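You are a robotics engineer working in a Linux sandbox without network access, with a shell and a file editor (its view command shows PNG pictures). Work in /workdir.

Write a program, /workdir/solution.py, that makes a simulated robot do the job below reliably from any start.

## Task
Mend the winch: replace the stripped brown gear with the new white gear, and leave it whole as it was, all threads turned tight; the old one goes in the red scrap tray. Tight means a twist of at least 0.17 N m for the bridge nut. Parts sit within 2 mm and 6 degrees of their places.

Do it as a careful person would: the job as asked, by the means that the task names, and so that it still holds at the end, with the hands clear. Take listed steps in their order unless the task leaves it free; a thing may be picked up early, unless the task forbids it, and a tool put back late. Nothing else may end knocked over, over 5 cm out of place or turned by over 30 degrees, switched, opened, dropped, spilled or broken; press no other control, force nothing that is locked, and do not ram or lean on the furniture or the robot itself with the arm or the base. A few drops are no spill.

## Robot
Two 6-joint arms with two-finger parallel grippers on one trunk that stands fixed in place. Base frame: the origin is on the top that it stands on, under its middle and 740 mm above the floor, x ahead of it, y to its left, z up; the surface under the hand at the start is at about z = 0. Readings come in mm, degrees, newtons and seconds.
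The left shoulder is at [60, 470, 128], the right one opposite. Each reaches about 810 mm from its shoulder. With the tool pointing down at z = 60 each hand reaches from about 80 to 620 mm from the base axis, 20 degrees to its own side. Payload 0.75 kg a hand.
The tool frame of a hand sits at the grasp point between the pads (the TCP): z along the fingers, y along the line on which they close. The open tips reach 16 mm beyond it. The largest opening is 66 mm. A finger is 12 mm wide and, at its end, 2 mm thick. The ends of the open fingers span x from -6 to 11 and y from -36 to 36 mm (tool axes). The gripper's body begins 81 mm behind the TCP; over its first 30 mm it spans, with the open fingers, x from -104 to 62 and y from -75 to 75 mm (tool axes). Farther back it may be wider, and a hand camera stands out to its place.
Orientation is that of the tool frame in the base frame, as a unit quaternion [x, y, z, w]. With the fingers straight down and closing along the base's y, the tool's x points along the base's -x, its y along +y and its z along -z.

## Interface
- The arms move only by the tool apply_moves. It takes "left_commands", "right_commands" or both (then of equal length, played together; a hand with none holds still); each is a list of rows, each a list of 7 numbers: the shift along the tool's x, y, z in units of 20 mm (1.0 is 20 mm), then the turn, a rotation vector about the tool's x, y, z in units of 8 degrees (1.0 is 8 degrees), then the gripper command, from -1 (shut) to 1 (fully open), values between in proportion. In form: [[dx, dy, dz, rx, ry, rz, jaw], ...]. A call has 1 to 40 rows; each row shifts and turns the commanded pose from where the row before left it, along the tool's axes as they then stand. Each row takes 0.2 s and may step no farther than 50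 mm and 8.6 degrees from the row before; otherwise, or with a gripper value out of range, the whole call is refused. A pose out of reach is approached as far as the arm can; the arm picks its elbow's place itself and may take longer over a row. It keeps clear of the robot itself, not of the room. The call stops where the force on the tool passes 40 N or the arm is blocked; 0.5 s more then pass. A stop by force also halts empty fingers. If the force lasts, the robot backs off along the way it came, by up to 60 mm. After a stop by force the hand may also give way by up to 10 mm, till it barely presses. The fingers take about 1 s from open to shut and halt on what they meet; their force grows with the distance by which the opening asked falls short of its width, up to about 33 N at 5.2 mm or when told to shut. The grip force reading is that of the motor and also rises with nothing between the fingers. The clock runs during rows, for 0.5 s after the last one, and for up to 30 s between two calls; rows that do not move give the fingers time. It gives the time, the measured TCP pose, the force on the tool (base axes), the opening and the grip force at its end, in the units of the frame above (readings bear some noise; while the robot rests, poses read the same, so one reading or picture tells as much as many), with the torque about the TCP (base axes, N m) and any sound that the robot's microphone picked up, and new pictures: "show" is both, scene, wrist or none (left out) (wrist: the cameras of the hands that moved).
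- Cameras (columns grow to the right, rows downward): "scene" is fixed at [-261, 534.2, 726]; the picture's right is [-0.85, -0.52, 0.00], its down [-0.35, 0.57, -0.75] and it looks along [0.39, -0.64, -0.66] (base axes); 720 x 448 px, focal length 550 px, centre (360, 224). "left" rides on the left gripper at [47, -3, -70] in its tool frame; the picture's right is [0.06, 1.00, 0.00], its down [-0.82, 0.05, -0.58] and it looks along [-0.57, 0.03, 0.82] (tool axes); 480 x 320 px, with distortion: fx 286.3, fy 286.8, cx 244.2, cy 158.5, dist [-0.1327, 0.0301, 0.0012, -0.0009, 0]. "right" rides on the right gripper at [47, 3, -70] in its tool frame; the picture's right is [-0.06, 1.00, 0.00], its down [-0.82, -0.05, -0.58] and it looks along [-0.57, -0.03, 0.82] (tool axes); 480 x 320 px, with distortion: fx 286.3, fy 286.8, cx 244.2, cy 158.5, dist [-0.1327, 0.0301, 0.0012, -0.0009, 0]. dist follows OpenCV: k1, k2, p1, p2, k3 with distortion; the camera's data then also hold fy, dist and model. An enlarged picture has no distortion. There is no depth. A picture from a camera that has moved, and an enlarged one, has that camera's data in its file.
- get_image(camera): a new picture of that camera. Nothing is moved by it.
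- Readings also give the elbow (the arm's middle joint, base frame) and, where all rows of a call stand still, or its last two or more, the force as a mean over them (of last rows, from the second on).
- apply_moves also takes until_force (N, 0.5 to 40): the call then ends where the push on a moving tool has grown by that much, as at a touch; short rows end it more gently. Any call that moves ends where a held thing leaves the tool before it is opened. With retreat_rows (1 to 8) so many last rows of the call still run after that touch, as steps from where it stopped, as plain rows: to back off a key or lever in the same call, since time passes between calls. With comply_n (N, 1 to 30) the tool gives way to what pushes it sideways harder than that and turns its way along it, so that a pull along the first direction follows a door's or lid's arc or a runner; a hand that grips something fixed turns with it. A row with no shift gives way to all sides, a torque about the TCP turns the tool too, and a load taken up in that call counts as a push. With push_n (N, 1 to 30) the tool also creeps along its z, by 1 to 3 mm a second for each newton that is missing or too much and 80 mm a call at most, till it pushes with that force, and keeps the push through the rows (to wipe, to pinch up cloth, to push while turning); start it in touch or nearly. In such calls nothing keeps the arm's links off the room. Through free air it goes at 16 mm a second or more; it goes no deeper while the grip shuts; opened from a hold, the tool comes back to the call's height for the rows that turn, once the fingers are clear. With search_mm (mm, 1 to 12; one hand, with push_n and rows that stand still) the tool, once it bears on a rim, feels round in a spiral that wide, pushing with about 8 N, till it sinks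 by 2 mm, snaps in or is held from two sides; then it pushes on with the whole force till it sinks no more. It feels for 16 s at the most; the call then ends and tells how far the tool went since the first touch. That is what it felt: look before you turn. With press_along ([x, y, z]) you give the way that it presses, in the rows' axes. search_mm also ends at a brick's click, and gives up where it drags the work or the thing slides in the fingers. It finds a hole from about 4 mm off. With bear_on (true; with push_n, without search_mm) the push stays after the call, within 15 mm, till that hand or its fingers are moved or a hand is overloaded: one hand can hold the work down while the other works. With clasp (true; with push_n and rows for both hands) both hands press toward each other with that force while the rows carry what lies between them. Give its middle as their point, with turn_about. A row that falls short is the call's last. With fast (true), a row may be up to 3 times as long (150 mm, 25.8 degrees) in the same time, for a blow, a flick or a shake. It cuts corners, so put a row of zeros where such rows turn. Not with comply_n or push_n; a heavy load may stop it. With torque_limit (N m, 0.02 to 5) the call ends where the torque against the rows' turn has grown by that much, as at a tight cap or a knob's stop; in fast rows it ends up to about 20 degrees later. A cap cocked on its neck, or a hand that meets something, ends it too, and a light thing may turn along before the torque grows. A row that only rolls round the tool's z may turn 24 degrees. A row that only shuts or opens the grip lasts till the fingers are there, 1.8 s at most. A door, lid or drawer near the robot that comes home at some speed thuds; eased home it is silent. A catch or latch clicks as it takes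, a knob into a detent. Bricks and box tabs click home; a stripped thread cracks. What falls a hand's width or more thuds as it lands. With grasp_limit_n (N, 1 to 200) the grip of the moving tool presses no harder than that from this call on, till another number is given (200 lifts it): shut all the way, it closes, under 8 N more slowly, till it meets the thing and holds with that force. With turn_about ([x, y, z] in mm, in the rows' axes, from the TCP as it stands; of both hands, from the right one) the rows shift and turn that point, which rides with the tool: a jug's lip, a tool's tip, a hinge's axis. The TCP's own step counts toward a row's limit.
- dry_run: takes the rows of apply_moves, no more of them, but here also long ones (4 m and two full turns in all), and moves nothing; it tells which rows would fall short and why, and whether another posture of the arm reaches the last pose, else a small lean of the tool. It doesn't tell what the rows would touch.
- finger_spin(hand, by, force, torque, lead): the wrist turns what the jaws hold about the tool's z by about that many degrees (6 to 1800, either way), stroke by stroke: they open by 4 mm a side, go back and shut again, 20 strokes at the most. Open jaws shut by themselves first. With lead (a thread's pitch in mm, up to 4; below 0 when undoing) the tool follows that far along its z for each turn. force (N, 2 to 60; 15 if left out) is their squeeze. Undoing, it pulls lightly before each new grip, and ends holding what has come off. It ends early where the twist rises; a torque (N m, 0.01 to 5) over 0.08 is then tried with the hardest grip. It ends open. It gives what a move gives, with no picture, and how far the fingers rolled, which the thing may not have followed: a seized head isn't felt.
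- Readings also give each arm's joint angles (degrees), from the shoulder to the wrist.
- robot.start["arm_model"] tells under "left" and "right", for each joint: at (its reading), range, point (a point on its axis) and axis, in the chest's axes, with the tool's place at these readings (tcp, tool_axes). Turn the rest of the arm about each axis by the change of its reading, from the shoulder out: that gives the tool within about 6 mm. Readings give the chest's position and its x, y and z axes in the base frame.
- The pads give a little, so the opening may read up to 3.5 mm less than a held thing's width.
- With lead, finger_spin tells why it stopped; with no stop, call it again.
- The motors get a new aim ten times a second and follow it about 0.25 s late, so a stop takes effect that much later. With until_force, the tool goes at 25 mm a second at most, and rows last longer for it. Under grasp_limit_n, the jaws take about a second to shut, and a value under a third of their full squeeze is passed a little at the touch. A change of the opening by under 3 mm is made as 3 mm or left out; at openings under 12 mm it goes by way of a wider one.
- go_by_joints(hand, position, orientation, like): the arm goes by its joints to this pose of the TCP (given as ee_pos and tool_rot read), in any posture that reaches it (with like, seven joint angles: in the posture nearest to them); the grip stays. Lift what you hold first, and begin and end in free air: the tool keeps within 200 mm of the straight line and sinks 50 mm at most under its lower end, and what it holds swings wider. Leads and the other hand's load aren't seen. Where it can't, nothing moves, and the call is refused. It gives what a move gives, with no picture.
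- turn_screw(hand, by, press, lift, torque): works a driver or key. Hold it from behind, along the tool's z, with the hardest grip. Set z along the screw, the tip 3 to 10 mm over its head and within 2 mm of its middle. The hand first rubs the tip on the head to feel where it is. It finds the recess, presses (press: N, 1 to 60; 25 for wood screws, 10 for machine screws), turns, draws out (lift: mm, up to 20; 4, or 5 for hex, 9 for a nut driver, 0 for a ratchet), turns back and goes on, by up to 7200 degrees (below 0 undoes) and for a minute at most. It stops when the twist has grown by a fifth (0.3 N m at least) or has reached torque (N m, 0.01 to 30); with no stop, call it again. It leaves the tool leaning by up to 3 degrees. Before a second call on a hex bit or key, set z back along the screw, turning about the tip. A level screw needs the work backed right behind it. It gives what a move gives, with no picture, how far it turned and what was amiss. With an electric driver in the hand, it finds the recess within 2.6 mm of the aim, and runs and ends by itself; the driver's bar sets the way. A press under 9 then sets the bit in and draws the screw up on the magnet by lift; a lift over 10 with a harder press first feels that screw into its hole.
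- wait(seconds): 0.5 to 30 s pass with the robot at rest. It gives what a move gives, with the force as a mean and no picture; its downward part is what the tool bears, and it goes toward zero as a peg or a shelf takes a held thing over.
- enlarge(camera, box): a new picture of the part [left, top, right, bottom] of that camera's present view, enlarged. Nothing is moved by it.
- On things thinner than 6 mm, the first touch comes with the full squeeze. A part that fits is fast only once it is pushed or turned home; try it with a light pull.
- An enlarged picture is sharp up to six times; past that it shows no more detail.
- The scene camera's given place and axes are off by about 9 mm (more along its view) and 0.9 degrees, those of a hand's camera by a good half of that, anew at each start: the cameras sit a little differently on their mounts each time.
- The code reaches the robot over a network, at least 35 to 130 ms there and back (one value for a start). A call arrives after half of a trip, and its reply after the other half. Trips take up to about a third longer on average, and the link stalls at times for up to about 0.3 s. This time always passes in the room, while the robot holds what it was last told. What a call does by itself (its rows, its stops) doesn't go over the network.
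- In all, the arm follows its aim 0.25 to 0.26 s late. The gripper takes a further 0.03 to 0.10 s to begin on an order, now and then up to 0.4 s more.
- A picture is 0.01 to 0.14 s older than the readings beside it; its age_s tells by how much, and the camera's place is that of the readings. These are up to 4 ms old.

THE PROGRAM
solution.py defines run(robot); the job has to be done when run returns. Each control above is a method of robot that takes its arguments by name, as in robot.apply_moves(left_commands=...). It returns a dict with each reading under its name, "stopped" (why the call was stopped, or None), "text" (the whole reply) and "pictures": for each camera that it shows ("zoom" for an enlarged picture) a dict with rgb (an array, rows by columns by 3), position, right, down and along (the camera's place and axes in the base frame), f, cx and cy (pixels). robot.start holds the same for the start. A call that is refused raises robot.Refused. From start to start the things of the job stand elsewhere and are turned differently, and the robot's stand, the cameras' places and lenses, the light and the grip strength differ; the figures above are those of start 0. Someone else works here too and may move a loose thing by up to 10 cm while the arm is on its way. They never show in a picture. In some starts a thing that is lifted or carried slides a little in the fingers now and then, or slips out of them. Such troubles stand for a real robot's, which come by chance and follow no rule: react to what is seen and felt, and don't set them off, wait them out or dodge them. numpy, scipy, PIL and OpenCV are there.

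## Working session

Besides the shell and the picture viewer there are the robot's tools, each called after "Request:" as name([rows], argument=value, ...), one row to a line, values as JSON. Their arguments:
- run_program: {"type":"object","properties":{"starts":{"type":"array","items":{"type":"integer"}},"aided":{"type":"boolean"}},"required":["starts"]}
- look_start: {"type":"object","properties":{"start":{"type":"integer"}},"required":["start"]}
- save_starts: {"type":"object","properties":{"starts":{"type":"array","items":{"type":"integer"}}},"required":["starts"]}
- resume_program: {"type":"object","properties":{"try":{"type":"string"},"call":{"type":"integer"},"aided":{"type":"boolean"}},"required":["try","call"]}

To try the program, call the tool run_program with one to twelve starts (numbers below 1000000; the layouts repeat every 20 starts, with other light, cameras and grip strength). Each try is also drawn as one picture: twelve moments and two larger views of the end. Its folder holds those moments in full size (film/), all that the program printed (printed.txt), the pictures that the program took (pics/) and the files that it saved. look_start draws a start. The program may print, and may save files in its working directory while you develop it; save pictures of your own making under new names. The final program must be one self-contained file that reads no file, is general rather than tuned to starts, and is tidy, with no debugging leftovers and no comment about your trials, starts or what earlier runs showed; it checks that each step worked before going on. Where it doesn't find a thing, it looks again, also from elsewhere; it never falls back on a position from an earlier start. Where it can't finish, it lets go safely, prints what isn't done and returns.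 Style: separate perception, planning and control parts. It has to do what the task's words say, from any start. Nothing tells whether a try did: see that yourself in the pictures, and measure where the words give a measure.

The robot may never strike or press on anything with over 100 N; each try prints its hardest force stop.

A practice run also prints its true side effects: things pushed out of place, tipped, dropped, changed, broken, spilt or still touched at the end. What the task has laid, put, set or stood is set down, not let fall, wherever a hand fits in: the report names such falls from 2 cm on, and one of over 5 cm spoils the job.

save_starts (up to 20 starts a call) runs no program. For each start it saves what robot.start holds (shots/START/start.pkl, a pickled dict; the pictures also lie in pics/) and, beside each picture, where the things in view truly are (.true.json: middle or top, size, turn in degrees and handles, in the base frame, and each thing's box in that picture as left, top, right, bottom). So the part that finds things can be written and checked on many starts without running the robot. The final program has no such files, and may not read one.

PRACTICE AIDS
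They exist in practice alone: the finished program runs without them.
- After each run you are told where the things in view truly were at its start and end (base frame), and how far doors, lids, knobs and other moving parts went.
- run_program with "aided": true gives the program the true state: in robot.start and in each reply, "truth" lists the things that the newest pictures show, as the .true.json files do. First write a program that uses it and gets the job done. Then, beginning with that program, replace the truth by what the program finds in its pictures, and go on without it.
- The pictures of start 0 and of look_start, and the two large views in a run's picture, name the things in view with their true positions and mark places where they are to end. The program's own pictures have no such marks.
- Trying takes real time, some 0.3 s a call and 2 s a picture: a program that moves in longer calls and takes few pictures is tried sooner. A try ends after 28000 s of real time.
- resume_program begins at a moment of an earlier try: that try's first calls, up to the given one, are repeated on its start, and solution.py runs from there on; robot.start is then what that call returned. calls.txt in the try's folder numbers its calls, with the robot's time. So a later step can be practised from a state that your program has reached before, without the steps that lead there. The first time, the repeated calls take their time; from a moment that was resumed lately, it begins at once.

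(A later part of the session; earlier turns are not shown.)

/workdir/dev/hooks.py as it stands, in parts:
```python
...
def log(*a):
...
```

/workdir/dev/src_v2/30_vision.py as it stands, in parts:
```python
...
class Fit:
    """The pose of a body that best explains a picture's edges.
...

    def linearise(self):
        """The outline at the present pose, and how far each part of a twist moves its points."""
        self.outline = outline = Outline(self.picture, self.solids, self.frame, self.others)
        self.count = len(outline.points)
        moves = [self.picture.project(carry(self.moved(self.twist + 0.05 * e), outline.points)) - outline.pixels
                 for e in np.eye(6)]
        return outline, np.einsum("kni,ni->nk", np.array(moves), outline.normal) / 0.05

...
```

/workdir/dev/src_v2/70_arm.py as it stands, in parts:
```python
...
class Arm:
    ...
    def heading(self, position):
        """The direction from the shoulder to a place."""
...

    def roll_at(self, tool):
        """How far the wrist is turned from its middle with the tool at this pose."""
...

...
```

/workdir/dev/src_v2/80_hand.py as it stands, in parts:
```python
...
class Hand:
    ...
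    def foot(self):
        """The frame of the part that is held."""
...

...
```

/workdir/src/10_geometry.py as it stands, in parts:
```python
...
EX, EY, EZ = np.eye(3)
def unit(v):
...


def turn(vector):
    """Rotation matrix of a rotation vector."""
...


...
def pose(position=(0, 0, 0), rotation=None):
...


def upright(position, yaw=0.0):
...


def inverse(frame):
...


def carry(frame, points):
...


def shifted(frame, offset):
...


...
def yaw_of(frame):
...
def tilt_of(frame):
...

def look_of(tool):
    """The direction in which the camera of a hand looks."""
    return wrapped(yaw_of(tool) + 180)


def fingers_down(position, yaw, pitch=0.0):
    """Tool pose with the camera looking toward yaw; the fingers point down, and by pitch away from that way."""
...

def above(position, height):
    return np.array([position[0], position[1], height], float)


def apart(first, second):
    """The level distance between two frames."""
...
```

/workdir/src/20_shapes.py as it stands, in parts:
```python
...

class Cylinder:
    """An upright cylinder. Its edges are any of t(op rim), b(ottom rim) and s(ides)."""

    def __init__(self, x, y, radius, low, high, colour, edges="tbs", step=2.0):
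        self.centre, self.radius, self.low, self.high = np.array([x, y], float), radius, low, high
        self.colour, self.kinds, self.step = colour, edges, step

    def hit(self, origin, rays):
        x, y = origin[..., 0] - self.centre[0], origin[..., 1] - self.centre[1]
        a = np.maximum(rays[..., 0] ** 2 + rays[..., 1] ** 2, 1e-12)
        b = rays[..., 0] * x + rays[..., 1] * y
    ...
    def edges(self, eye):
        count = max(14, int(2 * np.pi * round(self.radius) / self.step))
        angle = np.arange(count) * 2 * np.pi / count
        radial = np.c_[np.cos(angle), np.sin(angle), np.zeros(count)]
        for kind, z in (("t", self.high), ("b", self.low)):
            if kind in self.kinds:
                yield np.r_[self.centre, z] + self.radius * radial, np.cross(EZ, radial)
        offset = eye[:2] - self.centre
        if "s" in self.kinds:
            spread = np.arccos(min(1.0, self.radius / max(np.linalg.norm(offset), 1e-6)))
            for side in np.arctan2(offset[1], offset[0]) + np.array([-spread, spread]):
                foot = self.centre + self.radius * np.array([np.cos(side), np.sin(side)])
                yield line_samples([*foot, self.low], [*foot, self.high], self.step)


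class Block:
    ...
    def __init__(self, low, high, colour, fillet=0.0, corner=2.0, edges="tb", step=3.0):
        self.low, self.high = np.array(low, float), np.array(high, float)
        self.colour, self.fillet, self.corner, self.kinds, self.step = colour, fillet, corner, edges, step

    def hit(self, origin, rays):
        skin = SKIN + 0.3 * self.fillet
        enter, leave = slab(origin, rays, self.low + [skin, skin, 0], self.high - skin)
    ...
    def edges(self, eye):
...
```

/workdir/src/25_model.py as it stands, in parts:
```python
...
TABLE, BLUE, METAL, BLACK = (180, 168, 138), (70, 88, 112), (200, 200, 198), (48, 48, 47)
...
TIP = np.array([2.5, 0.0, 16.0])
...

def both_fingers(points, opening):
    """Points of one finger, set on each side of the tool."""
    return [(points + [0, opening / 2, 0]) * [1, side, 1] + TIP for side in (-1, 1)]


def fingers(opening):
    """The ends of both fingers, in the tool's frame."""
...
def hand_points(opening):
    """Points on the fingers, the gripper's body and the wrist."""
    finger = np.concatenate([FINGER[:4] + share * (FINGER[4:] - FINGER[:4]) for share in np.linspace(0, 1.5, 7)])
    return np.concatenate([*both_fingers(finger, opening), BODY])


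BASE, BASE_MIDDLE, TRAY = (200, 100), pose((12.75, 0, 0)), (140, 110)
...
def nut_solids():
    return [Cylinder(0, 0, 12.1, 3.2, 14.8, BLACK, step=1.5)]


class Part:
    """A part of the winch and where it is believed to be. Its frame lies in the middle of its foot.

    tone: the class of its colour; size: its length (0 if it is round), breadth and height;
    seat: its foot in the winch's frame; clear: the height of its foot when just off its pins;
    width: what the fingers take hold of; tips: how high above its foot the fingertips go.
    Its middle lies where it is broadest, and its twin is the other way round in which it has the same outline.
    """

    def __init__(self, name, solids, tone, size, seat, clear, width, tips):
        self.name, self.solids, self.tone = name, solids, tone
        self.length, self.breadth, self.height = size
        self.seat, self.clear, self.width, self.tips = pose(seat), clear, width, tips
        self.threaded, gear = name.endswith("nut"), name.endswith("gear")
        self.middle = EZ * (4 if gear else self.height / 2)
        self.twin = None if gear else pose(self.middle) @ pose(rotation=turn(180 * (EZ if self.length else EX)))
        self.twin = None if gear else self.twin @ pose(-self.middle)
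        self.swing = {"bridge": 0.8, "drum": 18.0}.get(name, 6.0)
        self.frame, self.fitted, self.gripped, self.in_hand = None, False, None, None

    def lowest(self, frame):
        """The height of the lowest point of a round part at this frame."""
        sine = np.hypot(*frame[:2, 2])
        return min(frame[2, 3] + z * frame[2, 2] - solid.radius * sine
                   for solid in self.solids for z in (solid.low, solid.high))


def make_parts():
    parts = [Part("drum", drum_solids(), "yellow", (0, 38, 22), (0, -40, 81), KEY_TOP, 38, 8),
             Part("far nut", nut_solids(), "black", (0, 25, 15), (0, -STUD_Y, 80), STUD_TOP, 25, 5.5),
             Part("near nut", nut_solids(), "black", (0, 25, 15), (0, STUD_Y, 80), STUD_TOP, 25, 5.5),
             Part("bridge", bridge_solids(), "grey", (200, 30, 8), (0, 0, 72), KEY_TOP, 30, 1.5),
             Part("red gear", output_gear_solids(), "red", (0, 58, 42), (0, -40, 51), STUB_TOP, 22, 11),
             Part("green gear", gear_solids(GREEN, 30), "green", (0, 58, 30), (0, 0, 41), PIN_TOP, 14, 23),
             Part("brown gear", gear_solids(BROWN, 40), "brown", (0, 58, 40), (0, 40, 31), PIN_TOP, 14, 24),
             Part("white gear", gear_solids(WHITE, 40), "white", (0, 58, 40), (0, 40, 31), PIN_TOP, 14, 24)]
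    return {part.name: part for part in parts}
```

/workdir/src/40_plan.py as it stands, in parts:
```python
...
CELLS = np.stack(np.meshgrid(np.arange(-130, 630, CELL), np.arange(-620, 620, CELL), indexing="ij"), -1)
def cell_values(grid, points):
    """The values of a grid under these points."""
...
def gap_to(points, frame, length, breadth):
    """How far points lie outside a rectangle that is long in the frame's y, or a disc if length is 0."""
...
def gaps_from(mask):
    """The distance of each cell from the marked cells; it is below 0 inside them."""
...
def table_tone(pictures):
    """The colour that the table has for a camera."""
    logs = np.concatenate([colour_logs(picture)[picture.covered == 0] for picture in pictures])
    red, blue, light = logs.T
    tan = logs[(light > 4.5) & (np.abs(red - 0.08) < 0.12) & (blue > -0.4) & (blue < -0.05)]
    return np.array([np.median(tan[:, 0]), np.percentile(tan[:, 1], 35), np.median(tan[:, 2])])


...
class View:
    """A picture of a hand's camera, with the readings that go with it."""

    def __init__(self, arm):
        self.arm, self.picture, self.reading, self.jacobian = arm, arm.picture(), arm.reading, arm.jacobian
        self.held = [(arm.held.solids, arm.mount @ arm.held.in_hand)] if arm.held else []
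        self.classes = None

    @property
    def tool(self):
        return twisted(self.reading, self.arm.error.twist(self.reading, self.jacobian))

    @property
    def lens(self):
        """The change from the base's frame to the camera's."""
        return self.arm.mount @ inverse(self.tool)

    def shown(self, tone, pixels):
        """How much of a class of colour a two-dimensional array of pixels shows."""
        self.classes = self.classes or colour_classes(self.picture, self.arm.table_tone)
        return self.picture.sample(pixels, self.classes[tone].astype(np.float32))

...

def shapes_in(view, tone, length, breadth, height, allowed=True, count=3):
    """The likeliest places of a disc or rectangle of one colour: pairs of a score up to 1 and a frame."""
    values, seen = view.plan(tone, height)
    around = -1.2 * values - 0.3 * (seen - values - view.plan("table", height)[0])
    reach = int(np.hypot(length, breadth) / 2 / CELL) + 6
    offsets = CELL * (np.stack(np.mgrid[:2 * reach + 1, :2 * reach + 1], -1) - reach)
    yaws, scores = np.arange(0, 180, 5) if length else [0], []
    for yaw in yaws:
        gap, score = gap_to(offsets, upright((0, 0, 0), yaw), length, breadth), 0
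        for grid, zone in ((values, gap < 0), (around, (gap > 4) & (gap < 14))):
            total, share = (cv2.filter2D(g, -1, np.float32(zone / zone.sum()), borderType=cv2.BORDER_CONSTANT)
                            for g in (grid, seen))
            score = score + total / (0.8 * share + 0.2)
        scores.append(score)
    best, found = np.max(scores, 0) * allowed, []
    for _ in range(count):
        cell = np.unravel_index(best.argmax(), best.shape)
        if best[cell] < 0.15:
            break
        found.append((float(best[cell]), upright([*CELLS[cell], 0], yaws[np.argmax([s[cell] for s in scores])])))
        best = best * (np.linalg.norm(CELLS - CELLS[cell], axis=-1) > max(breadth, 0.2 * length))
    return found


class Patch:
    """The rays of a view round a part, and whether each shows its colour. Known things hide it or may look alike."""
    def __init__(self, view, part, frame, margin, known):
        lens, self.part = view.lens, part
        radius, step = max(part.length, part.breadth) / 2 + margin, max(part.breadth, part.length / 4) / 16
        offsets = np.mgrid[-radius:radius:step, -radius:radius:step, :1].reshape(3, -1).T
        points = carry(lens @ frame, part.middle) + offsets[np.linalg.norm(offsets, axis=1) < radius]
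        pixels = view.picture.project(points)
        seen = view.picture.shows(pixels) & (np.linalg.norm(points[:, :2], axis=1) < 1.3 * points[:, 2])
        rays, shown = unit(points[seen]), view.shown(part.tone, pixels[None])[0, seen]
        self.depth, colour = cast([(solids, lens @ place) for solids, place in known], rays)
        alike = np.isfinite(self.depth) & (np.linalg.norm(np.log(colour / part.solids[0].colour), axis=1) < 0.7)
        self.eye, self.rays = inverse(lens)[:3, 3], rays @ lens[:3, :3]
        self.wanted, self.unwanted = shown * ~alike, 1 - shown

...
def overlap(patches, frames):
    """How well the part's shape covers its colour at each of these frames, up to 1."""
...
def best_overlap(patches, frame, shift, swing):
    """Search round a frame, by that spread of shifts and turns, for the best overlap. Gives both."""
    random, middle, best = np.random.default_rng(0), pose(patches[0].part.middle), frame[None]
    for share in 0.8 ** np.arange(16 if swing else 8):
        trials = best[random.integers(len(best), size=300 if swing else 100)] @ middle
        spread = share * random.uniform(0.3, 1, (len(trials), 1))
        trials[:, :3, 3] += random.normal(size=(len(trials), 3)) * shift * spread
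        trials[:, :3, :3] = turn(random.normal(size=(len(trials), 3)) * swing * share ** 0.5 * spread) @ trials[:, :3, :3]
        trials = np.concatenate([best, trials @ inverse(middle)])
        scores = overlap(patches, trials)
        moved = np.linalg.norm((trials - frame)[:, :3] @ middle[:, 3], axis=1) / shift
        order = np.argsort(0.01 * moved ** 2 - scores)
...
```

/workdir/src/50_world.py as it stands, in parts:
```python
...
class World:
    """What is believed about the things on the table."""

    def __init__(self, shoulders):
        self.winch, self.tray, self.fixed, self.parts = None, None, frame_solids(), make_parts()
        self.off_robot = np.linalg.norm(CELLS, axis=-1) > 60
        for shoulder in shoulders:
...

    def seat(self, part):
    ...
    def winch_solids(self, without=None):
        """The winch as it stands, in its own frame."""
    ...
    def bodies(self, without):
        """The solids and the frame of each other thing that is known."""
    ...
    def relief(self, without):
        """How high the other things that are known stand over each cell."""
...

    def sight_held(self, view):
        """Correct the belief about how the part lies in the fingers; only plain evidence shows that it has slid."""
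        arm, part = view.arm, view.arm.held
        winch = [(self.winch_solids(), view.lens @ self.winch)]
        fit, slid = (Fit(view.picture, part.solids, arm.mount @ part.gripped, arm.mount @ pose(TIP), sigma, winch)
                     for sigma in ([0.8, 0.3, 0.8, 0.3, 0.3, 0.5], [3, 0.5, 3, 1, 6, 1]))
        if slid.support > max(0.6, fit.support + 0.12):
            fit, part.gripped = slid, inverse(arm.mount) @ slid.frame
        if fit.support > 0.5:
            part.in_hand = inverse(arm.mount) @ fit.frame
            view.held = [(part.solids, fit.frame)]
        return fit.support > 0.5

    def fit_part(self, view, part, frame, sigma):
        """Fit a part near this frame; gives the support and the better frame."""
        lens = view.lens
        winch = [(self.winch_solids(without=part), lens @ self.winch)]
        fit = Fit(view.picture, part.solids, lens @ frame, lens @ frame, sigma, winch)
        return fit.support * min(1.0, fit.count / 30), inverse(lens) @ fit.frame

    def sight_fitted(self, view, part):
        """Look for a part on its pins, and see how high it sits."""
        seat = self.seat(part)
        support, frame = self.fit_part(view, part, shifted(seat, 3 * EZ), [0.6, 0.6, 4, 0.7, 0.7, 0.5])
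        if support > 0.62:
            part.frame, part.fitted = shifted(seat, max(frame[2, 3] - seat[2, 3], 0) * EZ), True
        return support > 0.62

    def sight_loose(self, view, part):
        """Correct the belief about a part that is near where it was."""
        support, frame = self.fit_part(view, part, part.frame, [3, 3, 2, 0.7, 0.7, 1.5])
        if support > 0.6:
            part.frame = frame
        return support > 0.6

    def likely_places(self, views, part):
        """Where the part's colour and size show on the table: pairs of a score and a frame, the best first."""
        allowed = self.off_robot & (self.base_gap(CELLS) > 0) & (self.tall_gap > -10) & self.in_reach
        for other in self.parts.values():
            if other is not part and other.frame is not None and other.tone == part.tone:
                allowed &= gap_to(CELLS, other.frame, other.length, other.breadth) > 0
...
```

```bash
cd /workdir; python3 - <<'E'
import re
def sub(path, old, new):
    s=open(path).read(); assert s.count(old)==1,(path,old[:50],s.count(old)); open(path,'w').write(s.replace(old,new))
g='src/10_geometry.py'
s=open(g).read()
a=s.index('def look_of'); b=s.index('def above')
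s=s[:a]+'''def fingers_down(position, yaw, roll=0.0, pitch=0.0):
    """Tool pose with the camera looking toward yaw. The fingers point down, but for roll and pitch."""
    return pose(position, Rotation.from_euler("ZXY", [yaw, roll, pitch], degrees=True).as_matrix() * [-1, 1, -1])


def angles_of(tool):
    """The yaw, roll and pitch of a tool pose."""
    x, y, z = (tool[:3, :3] * [-1, 1, -1]).T
    return np.degrees([np.arctan2(-y[0], y[1]), np.arcsin(np.clip(y[2], -1, 1)), np.arctan2(-x[2], z[2])])


'''+s[b:]
open(g,'w').write(s)

h='src/20_shapes.py'
sub(h,'''        self.colour, self.kinds, self.step = colour, edges, step

    def hit(self, origin, rays):
        x, y =''','''        self.colour, self.kinds, self.step = colour, edges, step
        self.corners = np.concatenate([[x, y, z] + radius * ring(16) for z in (low, high)])

    def hit(self, origin, rays):
        x, y =''')
sub(h,'''        count = max(14, int(2 * np.pi * round(self.radius) / self.step))
        angle = np.arange(count) * 2 * np.pi / count
        radial = np.c_[np.cos(angle), np.sin(angle), np.zeros(count)]
''','''        radial = ring(max(14, int(2 * np.pi * round(self.radius) / self.step)))
''')
sub(h,'''class Cylinder:''','''def ring(count):
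    angle = np.arange(count) * 2 * np.pi / count
    return np.c_[np.cos(angle), np.sin(angle), np.zeros(count)]


class Cylinder:''')
sub(h,'''corner, edges, step

    def hit''','''corner, edges, step
        self.corners = np.where(np.indices((2, 2, 2)).reshape(3, -1).T, self.high, self.low)

    def hit''')

m='src/25_model.py'
s=open(m).read()
a=s.index('BODY = '); b=s.index('def both_fingers')
s=s[:a]+'''BODY = np.array([(x, y, -75) for x in np.linspace(-116, 74, 16) for y in np.linspace(-87, 87, 15)] + [(62, 0, -62)]
                + [(x, y, z) for x in (-45, 0, 45) for y in (-45, 0, 45) for z in (-150, -230)])


'''+s[b:]
s=s.replace('''"""Points on the fingers, the gripper's body and the wrist."""''','''"""Points on the fingers, and round the gripper's body and the wrist."""''')
a=s.index('class Part:'); b=s.index('def make_parts')
s=s[:a]+'''class Part:
    """A part of the winch and where it is believed to be. Its frame lies in the middle of its foot.

    tone: the class of its colour; size: its length (0 if it is round), breadth and height;
    seat: its foot in the winch's frame; clear: the height of its foot when just off its pins;
    width: what the fingers take hold of; tips: how high above its foot the fingertips go.
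    """

    def __init__(self, name, solids, tone, size, seat, clear, width, tips):
        self.name, self.solids, self.tone = name, solids, tone
        self.length, self.breadth, self.height = size
        self.seat, self.clear, self.width, self.tips = pose(seat), clear, width, tips
        self.threaded, self.toothed = name.endswith("nut"), name.endswith("gear")
        self.middle = EZ * (4 if self.toothed else self.height / 2)
        self.corners = np.concatenate([solid.corners for solid in solids])
        self.swing = {"bridge": 0.8, "drum": 18.0}.get(name, 6.0)
        self.frame, self.fitted, self.gripped, self.in_hand = None, False, None, None

    @property
    def standing(self):
        return tilt_of(self.frame) < 8

    @property
    def square(self):
        """Whether its axis lies along the fingers that hold it."""
        return tilt_of(self.in_hand) > 174

    def footing(self, frame):
        """The upright frame under its middle that is level with its lowest point."""
        return upright(above(carry(frame, self.middle), carry(frame, self.corners)[:, 2].min()), yaw_of(frame))


'''+s[b:]
s=s.replace('''    return [Cylinder(0, 0, 12.1, 3.2, 14.8, BLACK, step=1.5)]''','''    return [Cylinder(0, 0, 12.1, 3.2, 14.8, BLACK, step=1.5), Cylinder(0, 0, 5, 0, 3.2, BLACK, "")]''')
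open(m,'w').write(s)

v='src/30_vision.py'
sub(v,'''    def linearise(self):''','''    @property
    def evidence(self):
        """By how many the edge points that were found outnumber those that were not."""
        return self.count * (2 * self.support - 1)

    def linearise(self):''')

p='src/40_plan.py'
sub(p,'''        alike = np.isfinite(self.depth) & (np.linalg.norm(np.log(colour / part.solids[0].colour), axis=1) < 0.7)
''','''        alike = np.isfinite(self.depth) & (np.log(colour / part.solids[0].colour).std(1) < 0.12)
''')
sub(p,'''        trials[:, :3, :3] = turn(random.normal(size=(len(trials), 3)) * swing * share ** 0.5 * spread) @ trials[:, :3, :3]
''','''        turns = turn(random.normal(size=(len(trials), 3)) * swing * share ** 0.5 * spread)
        trials[:, :3, :3] = turns @ trials[:, :3, :3]
''')
sub(p,'''    tan = logs[(light > 4.5) & (np.abs(red - 0.08) < 0.12) & (blue > -0.4) & (blue < -0.05)]
''','''    tan = logs[(light > 4.5) & (np.abs(red - 0.08) < 0.12) & (blue > -0.4) & (blue < -0.05)]
    tan = tan if len(tan) > 0.05 * len(logs) else logs
''')
sub(p,'''def shapes_in(view, tone, length, breadth, height, allowed=True, count=3):
    """The likeliest places of a disc or rectangle of one colour: pairs of a score up to 1 and a frame."""''','''def shapes_in(view, tone, length, breadth, height, allowed=True, count=3):
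    """The likeliest places of a disc or rectangle of one colour: pairs of a score up to 1 and a frame on the table."""''')

w='src/50_world.py'
s=open(w).read()
a=s.index('    def sight_held')
s=s[:a]+'''    def sight_held(self, view):
        """Correct the belief about how the part lies in the fingers; only plain evidence shows that it has slid."""
        arm, part = view.arm, view.arm.held
        winch = [(self.winch_solids(), view.lens @ self.winch)]
        fit, slid = (Fit(view.picture, part.solids, arm.mount @ part.gripped, arm.mount @ pose(TIP), sigma, winch)
                     for sigma in ([0.8, 0.3, 0.8, 0.3, 0.3, 0.5], [3, 0.5, 3, 1, 6, 1]))
        if slid.support > 0.6 and slid.evidence > fit.evidence + 0.24 * fit.count:
            fit, part.gripped = slid, inverse(arm.mount) @ slid.frame
        if fit.support > 0.5:
            part.in_hand = inverse(arm.mount) @ fit.frame
            view.held = [(part.solids, fit.frame)]
        return fit.support > 0.5

    def fit_part(self, view, part, frame, sigma):
        """Fit a part near this frame. Gives a merit, from its edges and its colour, and the better frame."""
        lens, known = view.lens, self.bodies(part)
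        others = [(solids, lens @ place) for solids, place in known]
        guesses = [lens @ frame @ upright((0, 0, 0), yaw) for yaw in ((0, 180) if part.length else (0,))]
        fits = [Fit(view.picture, part.solids, guess, guess, sigma, others) for guess in guesses]
        fit = fits[-1] if fits[-1].evidence > fits[0].evidence + 6 else fits[0]
        frame = inverse(lens) @ fit.frame
        colour = overlap([Patch(view, part, frame, 12, known)], frame[None])[0]
        return fit.support * min(1.0, fit.count / 30) + 0.4 * min(colour, 0.8), frame

    def height_on_pins(self, view, part):
        """How high a part is seen over its seat, or None if it is not seen there."""
        merit, frame = self.fit_part(view, part, shifted(self.seat(part), 3 * EZ), [0.6, 0.6, 4, 0.7, 0.7, 0.5])
        return max(frame[2, 3] - part.seat[2, 3], 0) if merit > self.SEEN else None

    def sight_loose(self, view, part):
        """Correct the belief about a part that is near where it was. Tells whether it is seen."""
        if part.standing:
            merit, frame = self.fit_part(view, part, part.frame, [3, 3, 2, 0.7, 0.7, 1.5])
            seen = merit > self.SEEN
        else:
            seen, frame = self.fit_fallen([view], part, part.frame, [4, 4, 2], 0)
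        if seen:
            part.frame = frame
        return seen

    def fit_fallen(self, views, part, frame, shift, swing):
        """Fit a part that may lie any way up to its colour, then to its edges. Gives whether it is seen, and how."""
        known = self.bodies(part)
        patches = [Patch(view, part, frame, 2.5 * max(shift), known) for view in views]
        score, frame = best_overlap(patches, frame, np.array(shift), swing)
        for view in views:
            merit, better = self.fit_part(view, part, frame, [1.5, 1.5, 1.5, 3, 3, 3])
            if merit > self.SEEN and overlap(patches, better[None])[0] > score - 0.06:
                frame = better
        return score > 0.55, frame

    def likely_places(self, views, part):
        """Where the part's colour and size show: pairs of a score and a frame, the best first."""
        allowed = self.off_robot & self.in_reach & (self.tall_gap > 0)
        ground = cv2.morphologyEx(self.relief(part), cv2.MORPH_OPEN, np.ones((7, 7)))
        for other in self.parts.values():
            if other is not part and other.frame is not None and other.tone == part.tone:
                allowed &= gap_to(CELLS, other.frame, other.length, other.breadth) > 0
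        if part.tone == "red":
            allowed &= gap_to(CELLS, self.tray, *TRAY) > 0
        found = [shape for view in views
                 for shape in shapes_in(view, part.tone, part.length, part.breadth, ground + 8, allowed)]
        found.sort(key=lambda shape: -shape[0])
        places = []
        while found:
            frame = found[0][1]
            alike = [apart(other, frame) < 25 for _, other in found]
            scores = [score for (score, _), same in zip(found, alike) if same][:3]
            places.append((sum(scores) / min(3, len(views)), shifted(frame, cell_values(ground, frame[:3, 3]) * EZ)))
            found = [shape for shape, same in zip(found, alike) if not same]
        return sorted(places, key=lambda place: -place[0])

    def find_loose(self, view, part):
        """Look all over a picture for a part that stands upright. Gives the merit of the best fit, and its frame."""
        guesses = [part.frame, *(frame for _, frame in self.likely_places([view], part))]
        fits = [self.fit_part(view, part, guess, [4, 9 if part.length else 4, 3, 1, 1, 3]) for guess in guesses]
        return max(fits, key=lambda fit: fit[0])
'''
s=s.replace('''    """What is believed about the things on the table."""

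''','''    """What is believed about the things on the table."""

    SEEN, SURE = 0.75, 1.0

''')
open(w,'w').write(s)
E
cat > src/60_planning.py <<'E'


# ============================================================================
# Planning: which arm, which way round, and where to put things
# ============================================================================

CRUISE, HIGH, MAST_GAP = 148.0, 320.0, 150.0
ROLLS, PITCHES = (-30.0, 30.0), (-45.0, 35.0)


class Setback(Exception):
    """A step did not work, and may be tried again."""


def arms_for(arms, *frames):
    """The arms that can carry something over all these places, the one that stretches least first."""
    def stretch(arm, position):
        return arm.stretch(fingers_down(above(position, CRUISE), arm.heading(position)))

    stretches = {arm: max(stretch(arm, frame[:3, 3]) for frame in frames) for arm in arms}
    return sorted((arm for arm in arms if stretches[arm] < arm.STRETCH), key=stretches.get)


def lookout(arm, aside=400, ahead=230):
    """A pose high over the arm's own side, from which its camera looks across the table."""
    side = np.sign(arm.kinematics.shoulder[1])
    return fingers_down((ahead, side * aside, HIGH), -90 * side)


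def route(arm, target):
    """Poses that lead up, over all that stands on the table and round the mast, and down to target."""
    tool = arm.tool
    start, end = (above(frame[:3, 3], max(frame[2, 3], CRUISE)) for frame in (tool, target))
    first, last = (np.r_[arm.roll_at(frame), angles_of(frame)[1:]] for frame in (tool, target))
    least = min(MAST_GAP, np.linalg.norm(start[:2]), np.linalg.norm(end[:2]))
    poses = [shifted(tool, start - tool[:3, 3])]
    for share in (0.25, 0.5, 0.75):
        point = start + share * (end - start)
        point[:2] *= max(1.0, least / np.linalg.norm(point[:2]))
        poses.append(fingers_down(point, *(first + share * (last - first) + [arm.heading(point), 0, 0])))
    return poses + [shifted(target, end - target[:3, 3]), target]


class Grasp:
    """A way to take hold of a part: along its axis if slant is 0, or else across its breadth.

    yaw is the way that the camera looks, and along shifts the fingers on a long part.
    """

    def __init__(self, part, yaw, slant=0.0, along=0.0):
        self.part, self.width = part, part.breadth if slant else part.width
        axis = part.frame[:3, 2]
        lean = turn(unit(np.cross(EZ, axis)) * tilt_of(part.frame) * (not part.standing))
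        self.axes = pose(rotation=lean) @ fingers_down((0, 0, 0), yaw, 0, slant)
        self.point = part.middle if slant else np.array([0, along, part.tips])
        self.reach = TIP[2] - 5 * bool(slant)
        self.depth = 8 + (part.breadth / 2 + 5 if slant else part.height - part.tips)

    def tool(self, back=0.0):
        """The tool's pose, that far back along the fingers."""
        return shifted(self.axes, carry(self.part.frame, self.point)) @ pose((0, 0, -self.reach - back))


class Planner:
    """Chooses how one arm handles one part, clear of all else that is known."""

    def __init__(self, world, arm, part):
        self.world, self.arm, self.part, self.relief = world, arm, part, world.relief(part)
        self.heights = cv2.GaussianBlur(cv2.dilate(self.relief, np.ones((3, 3))), (0, 0), 0.8)
        self.heights = np.maximum(self.heights, 3.5 * (25 - world.tall_gap))

    def awkwardness(self, tool, width):
        """A cost for a pose of the open hand: how deep it goes into things or the mast, and the arm's strain."""
        points = carry(tool, hand_points(min(width + 22, self.arm.OPEN)))
        clash = (cell_values(self.heights, points) - points[:, 2]).max()
        mast = 28 - np.linalg.norm(points[:, :2], axis=1).min()
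        return max(clash, 0) + 2 * max(mast, 0) + self.arm.strain(tool)

    def yaws(self, frame, on_pins):
        """The ways that the camera may look at the part: along the bridge or the row of pins, or else any way."""
        if self.part.length or (on_pins and not self.part.threaded):
            return yaw_of(frame) + np.array([90, -90])
        return self.arm.heading(frame[:3, 3]) + np.arange(-165, 181, 15)

    def grasp(self, goal=None):
        """The best way to take hold of the part, which is to go to goal."""
        part, options = self.part, []
        slants = [0] if part.standing or part.length else np.arange(-165, 180, 15)
        alongs = [0, -30, 30] if part.length and not part.fitted else [0]
        for yaw, slant, along in itertools.product(self.yaws(part.frame, part.fitted), slants, alongs):
            grasp = Grasp(part, yaw, slant, along)
            tool = grasp.tool()
            lean = angles_of(tool)[1:]
            if np.array_equal(lean, np.clip(lean, *np.transpose([ROLLS, PITCHES]))):
                cost = self.awkwardness(tool, grasp.width) + 0.1 * (np.abs(lean).sum() + abs(along))
                cost += 15 * bool(slant) + 0.5 * abs(slant - np.clip(slant, *PITCHES))
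                if part.length and goal is not None:
                    cost += 0.3 * self.arm.strain(goal @ inverse(part.frame) @ tool)
                options.append((cost, grasp))
        cost, grasp = min(options, key=lambda option: option[0], default=(np.inf, None))
        if cost > self.arm.TOO_HARD:
            raise Setback(f"the hand cannot get at the {part.name}")
        return grasp

    def stroke(self):
        """The lowest and highest yaw between which the hand can turn a nut."""
        place = carry(self.world.seat(self.part), (0, 0, self.part.tips + TIP[2]))
        yaws = self.arm.heading(place) + np.arange(-160, 161, 10)
        costs = np.array([self.awkwardness(fingers_down(place, yaw), self.part.width) for yaw in yaws])
        for steps in (24, 20, 16, 12, 8):
            worst = np.array([costs[first:first + steps + 1].max() for first in range(len(yaws) - steps)])
            if worst.min() < costs.min() + 6:
                break
        return yaws[worst.argmin()], yaws[worst.argmin() + steps]

    def vantage(self, frame, yaws, aside=0):
        """A pose with one of these yaws from which the hand's camera has a good view of a place."""
        options = [(fingers_down(above(frame[:3, 3], CRUISE + rise), yaw) @ pose((back, aside, 0)), cost)
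                   for yaw in yaws for back, rise, cost in ((40, 0, 0), (0, 0, 8), (0, 80, 16))]
        return min(options, key=lambda option: self.awkwardness(option[0], 0) + option[1])[0]

    def holding(self, place, yaw):
        """The tool's pose that holds the part on this place, as upright as the hand can hold it."""
        part = self.part
        own_yaw, roll, pitch = angles_of(place @ inverse(part.in_hand))
        tool = fingers_down((0, 0, 0), own_yaw if part.length else yaw, np.clip(roll, *ROLLS), np.clip(pitch, *PITCHES))
        return shifted(tool, place[:3, 3] - part.footing(tool @ part.in_hand)[:3, 3])

    def best_yaw(self, place, on_pins=False):
        """The best way round to hold the part on this place, and its cost."""
        options = [(self.awkwardness(self.holding(place, yaw), self.part.width), yaw)
                   for yaw in self.yaws(place, on_pins)]
        return min(options)[::-1]

    def resting_place(self, arms, near):
        """A free place on the table for the part that is held, in reach of all these arms.

        Unless the part is to change hands, it leaves free the strip in the middle where that can be done.
        """
        world, part, options = self.world, self.part, []
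        gap = gaps_from(~world.bare | (self.relief > 0))
        spans = [np.linalg.norm(CELLS - arm.kinematics.shoulder[:2], axis=-1) for arm in arms]
        shortfalls = [(1, np.max(spans, 0) - 430), (10, 240 - np.min(spans, 0)), (10, 20 - CELLS[..., 0]),
                      (10, MAST_GAP - np.linalg.norm(CELLS, axis=-1)), (5, 140 - world.tall_gap),
                      (6 * (part.tips < 20), 125 - gap_to(CELLS, world.winch, 200, 0))]
        cost = sum(weight * np.maximum(shortfall, 0) for weight, shortfall in shortfalls)
        cost += np.linalg.norm(CELLS - near[:2, 3], axis=-1) + 0.7 * np.max(spans, 0)
        for swing in range(-90, 91, 30) if part.length else [0]:
            yaw = yaw_of(world.winch) + swing
            spine = np.linspace(-0.5, 0.5, 11)[:, None] * part.length * turn(EZ * yaw)[:2, 1]
            room = np.min([cell_values(gap, CELLS + offset) for offset in spine], 0) - part.breadth / 2
            strip = 50 + part.breadth / 2 + abs(spine[0, 1]) - np.abs(CELLS[..., 1])
            total = cost + 6 * np.maximum(38 - room, 0) + 3 * np.maximum(strip, 0) * (len(arms) == 1) + abs(swing)
            total[(room < 12) | (np.max(spans, 0) > 540)] = np.inf
            for _ in range(2 if part.length else 6):
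                cell = np.unravel_index(total.argmin(), total.shape)
                place = upright([*CELLS[cell], 0], yaw)
                if len(arms_for(arms, place)) == len(arms):
                    options.append((total[cell] + 10 * self.best_yaw(place)[1], place))
                total[np.linalg.norm(CELLS - CELLS[cell], axis=-1) < 25] = np.inf
        total, place = min(options, key=lambda option: option[0], default=(np.inf, None))
        if total == np.inf:
            raise Setback(f"there is no room for the {part.name}")
        return place
E
```

```text
(no output)
```

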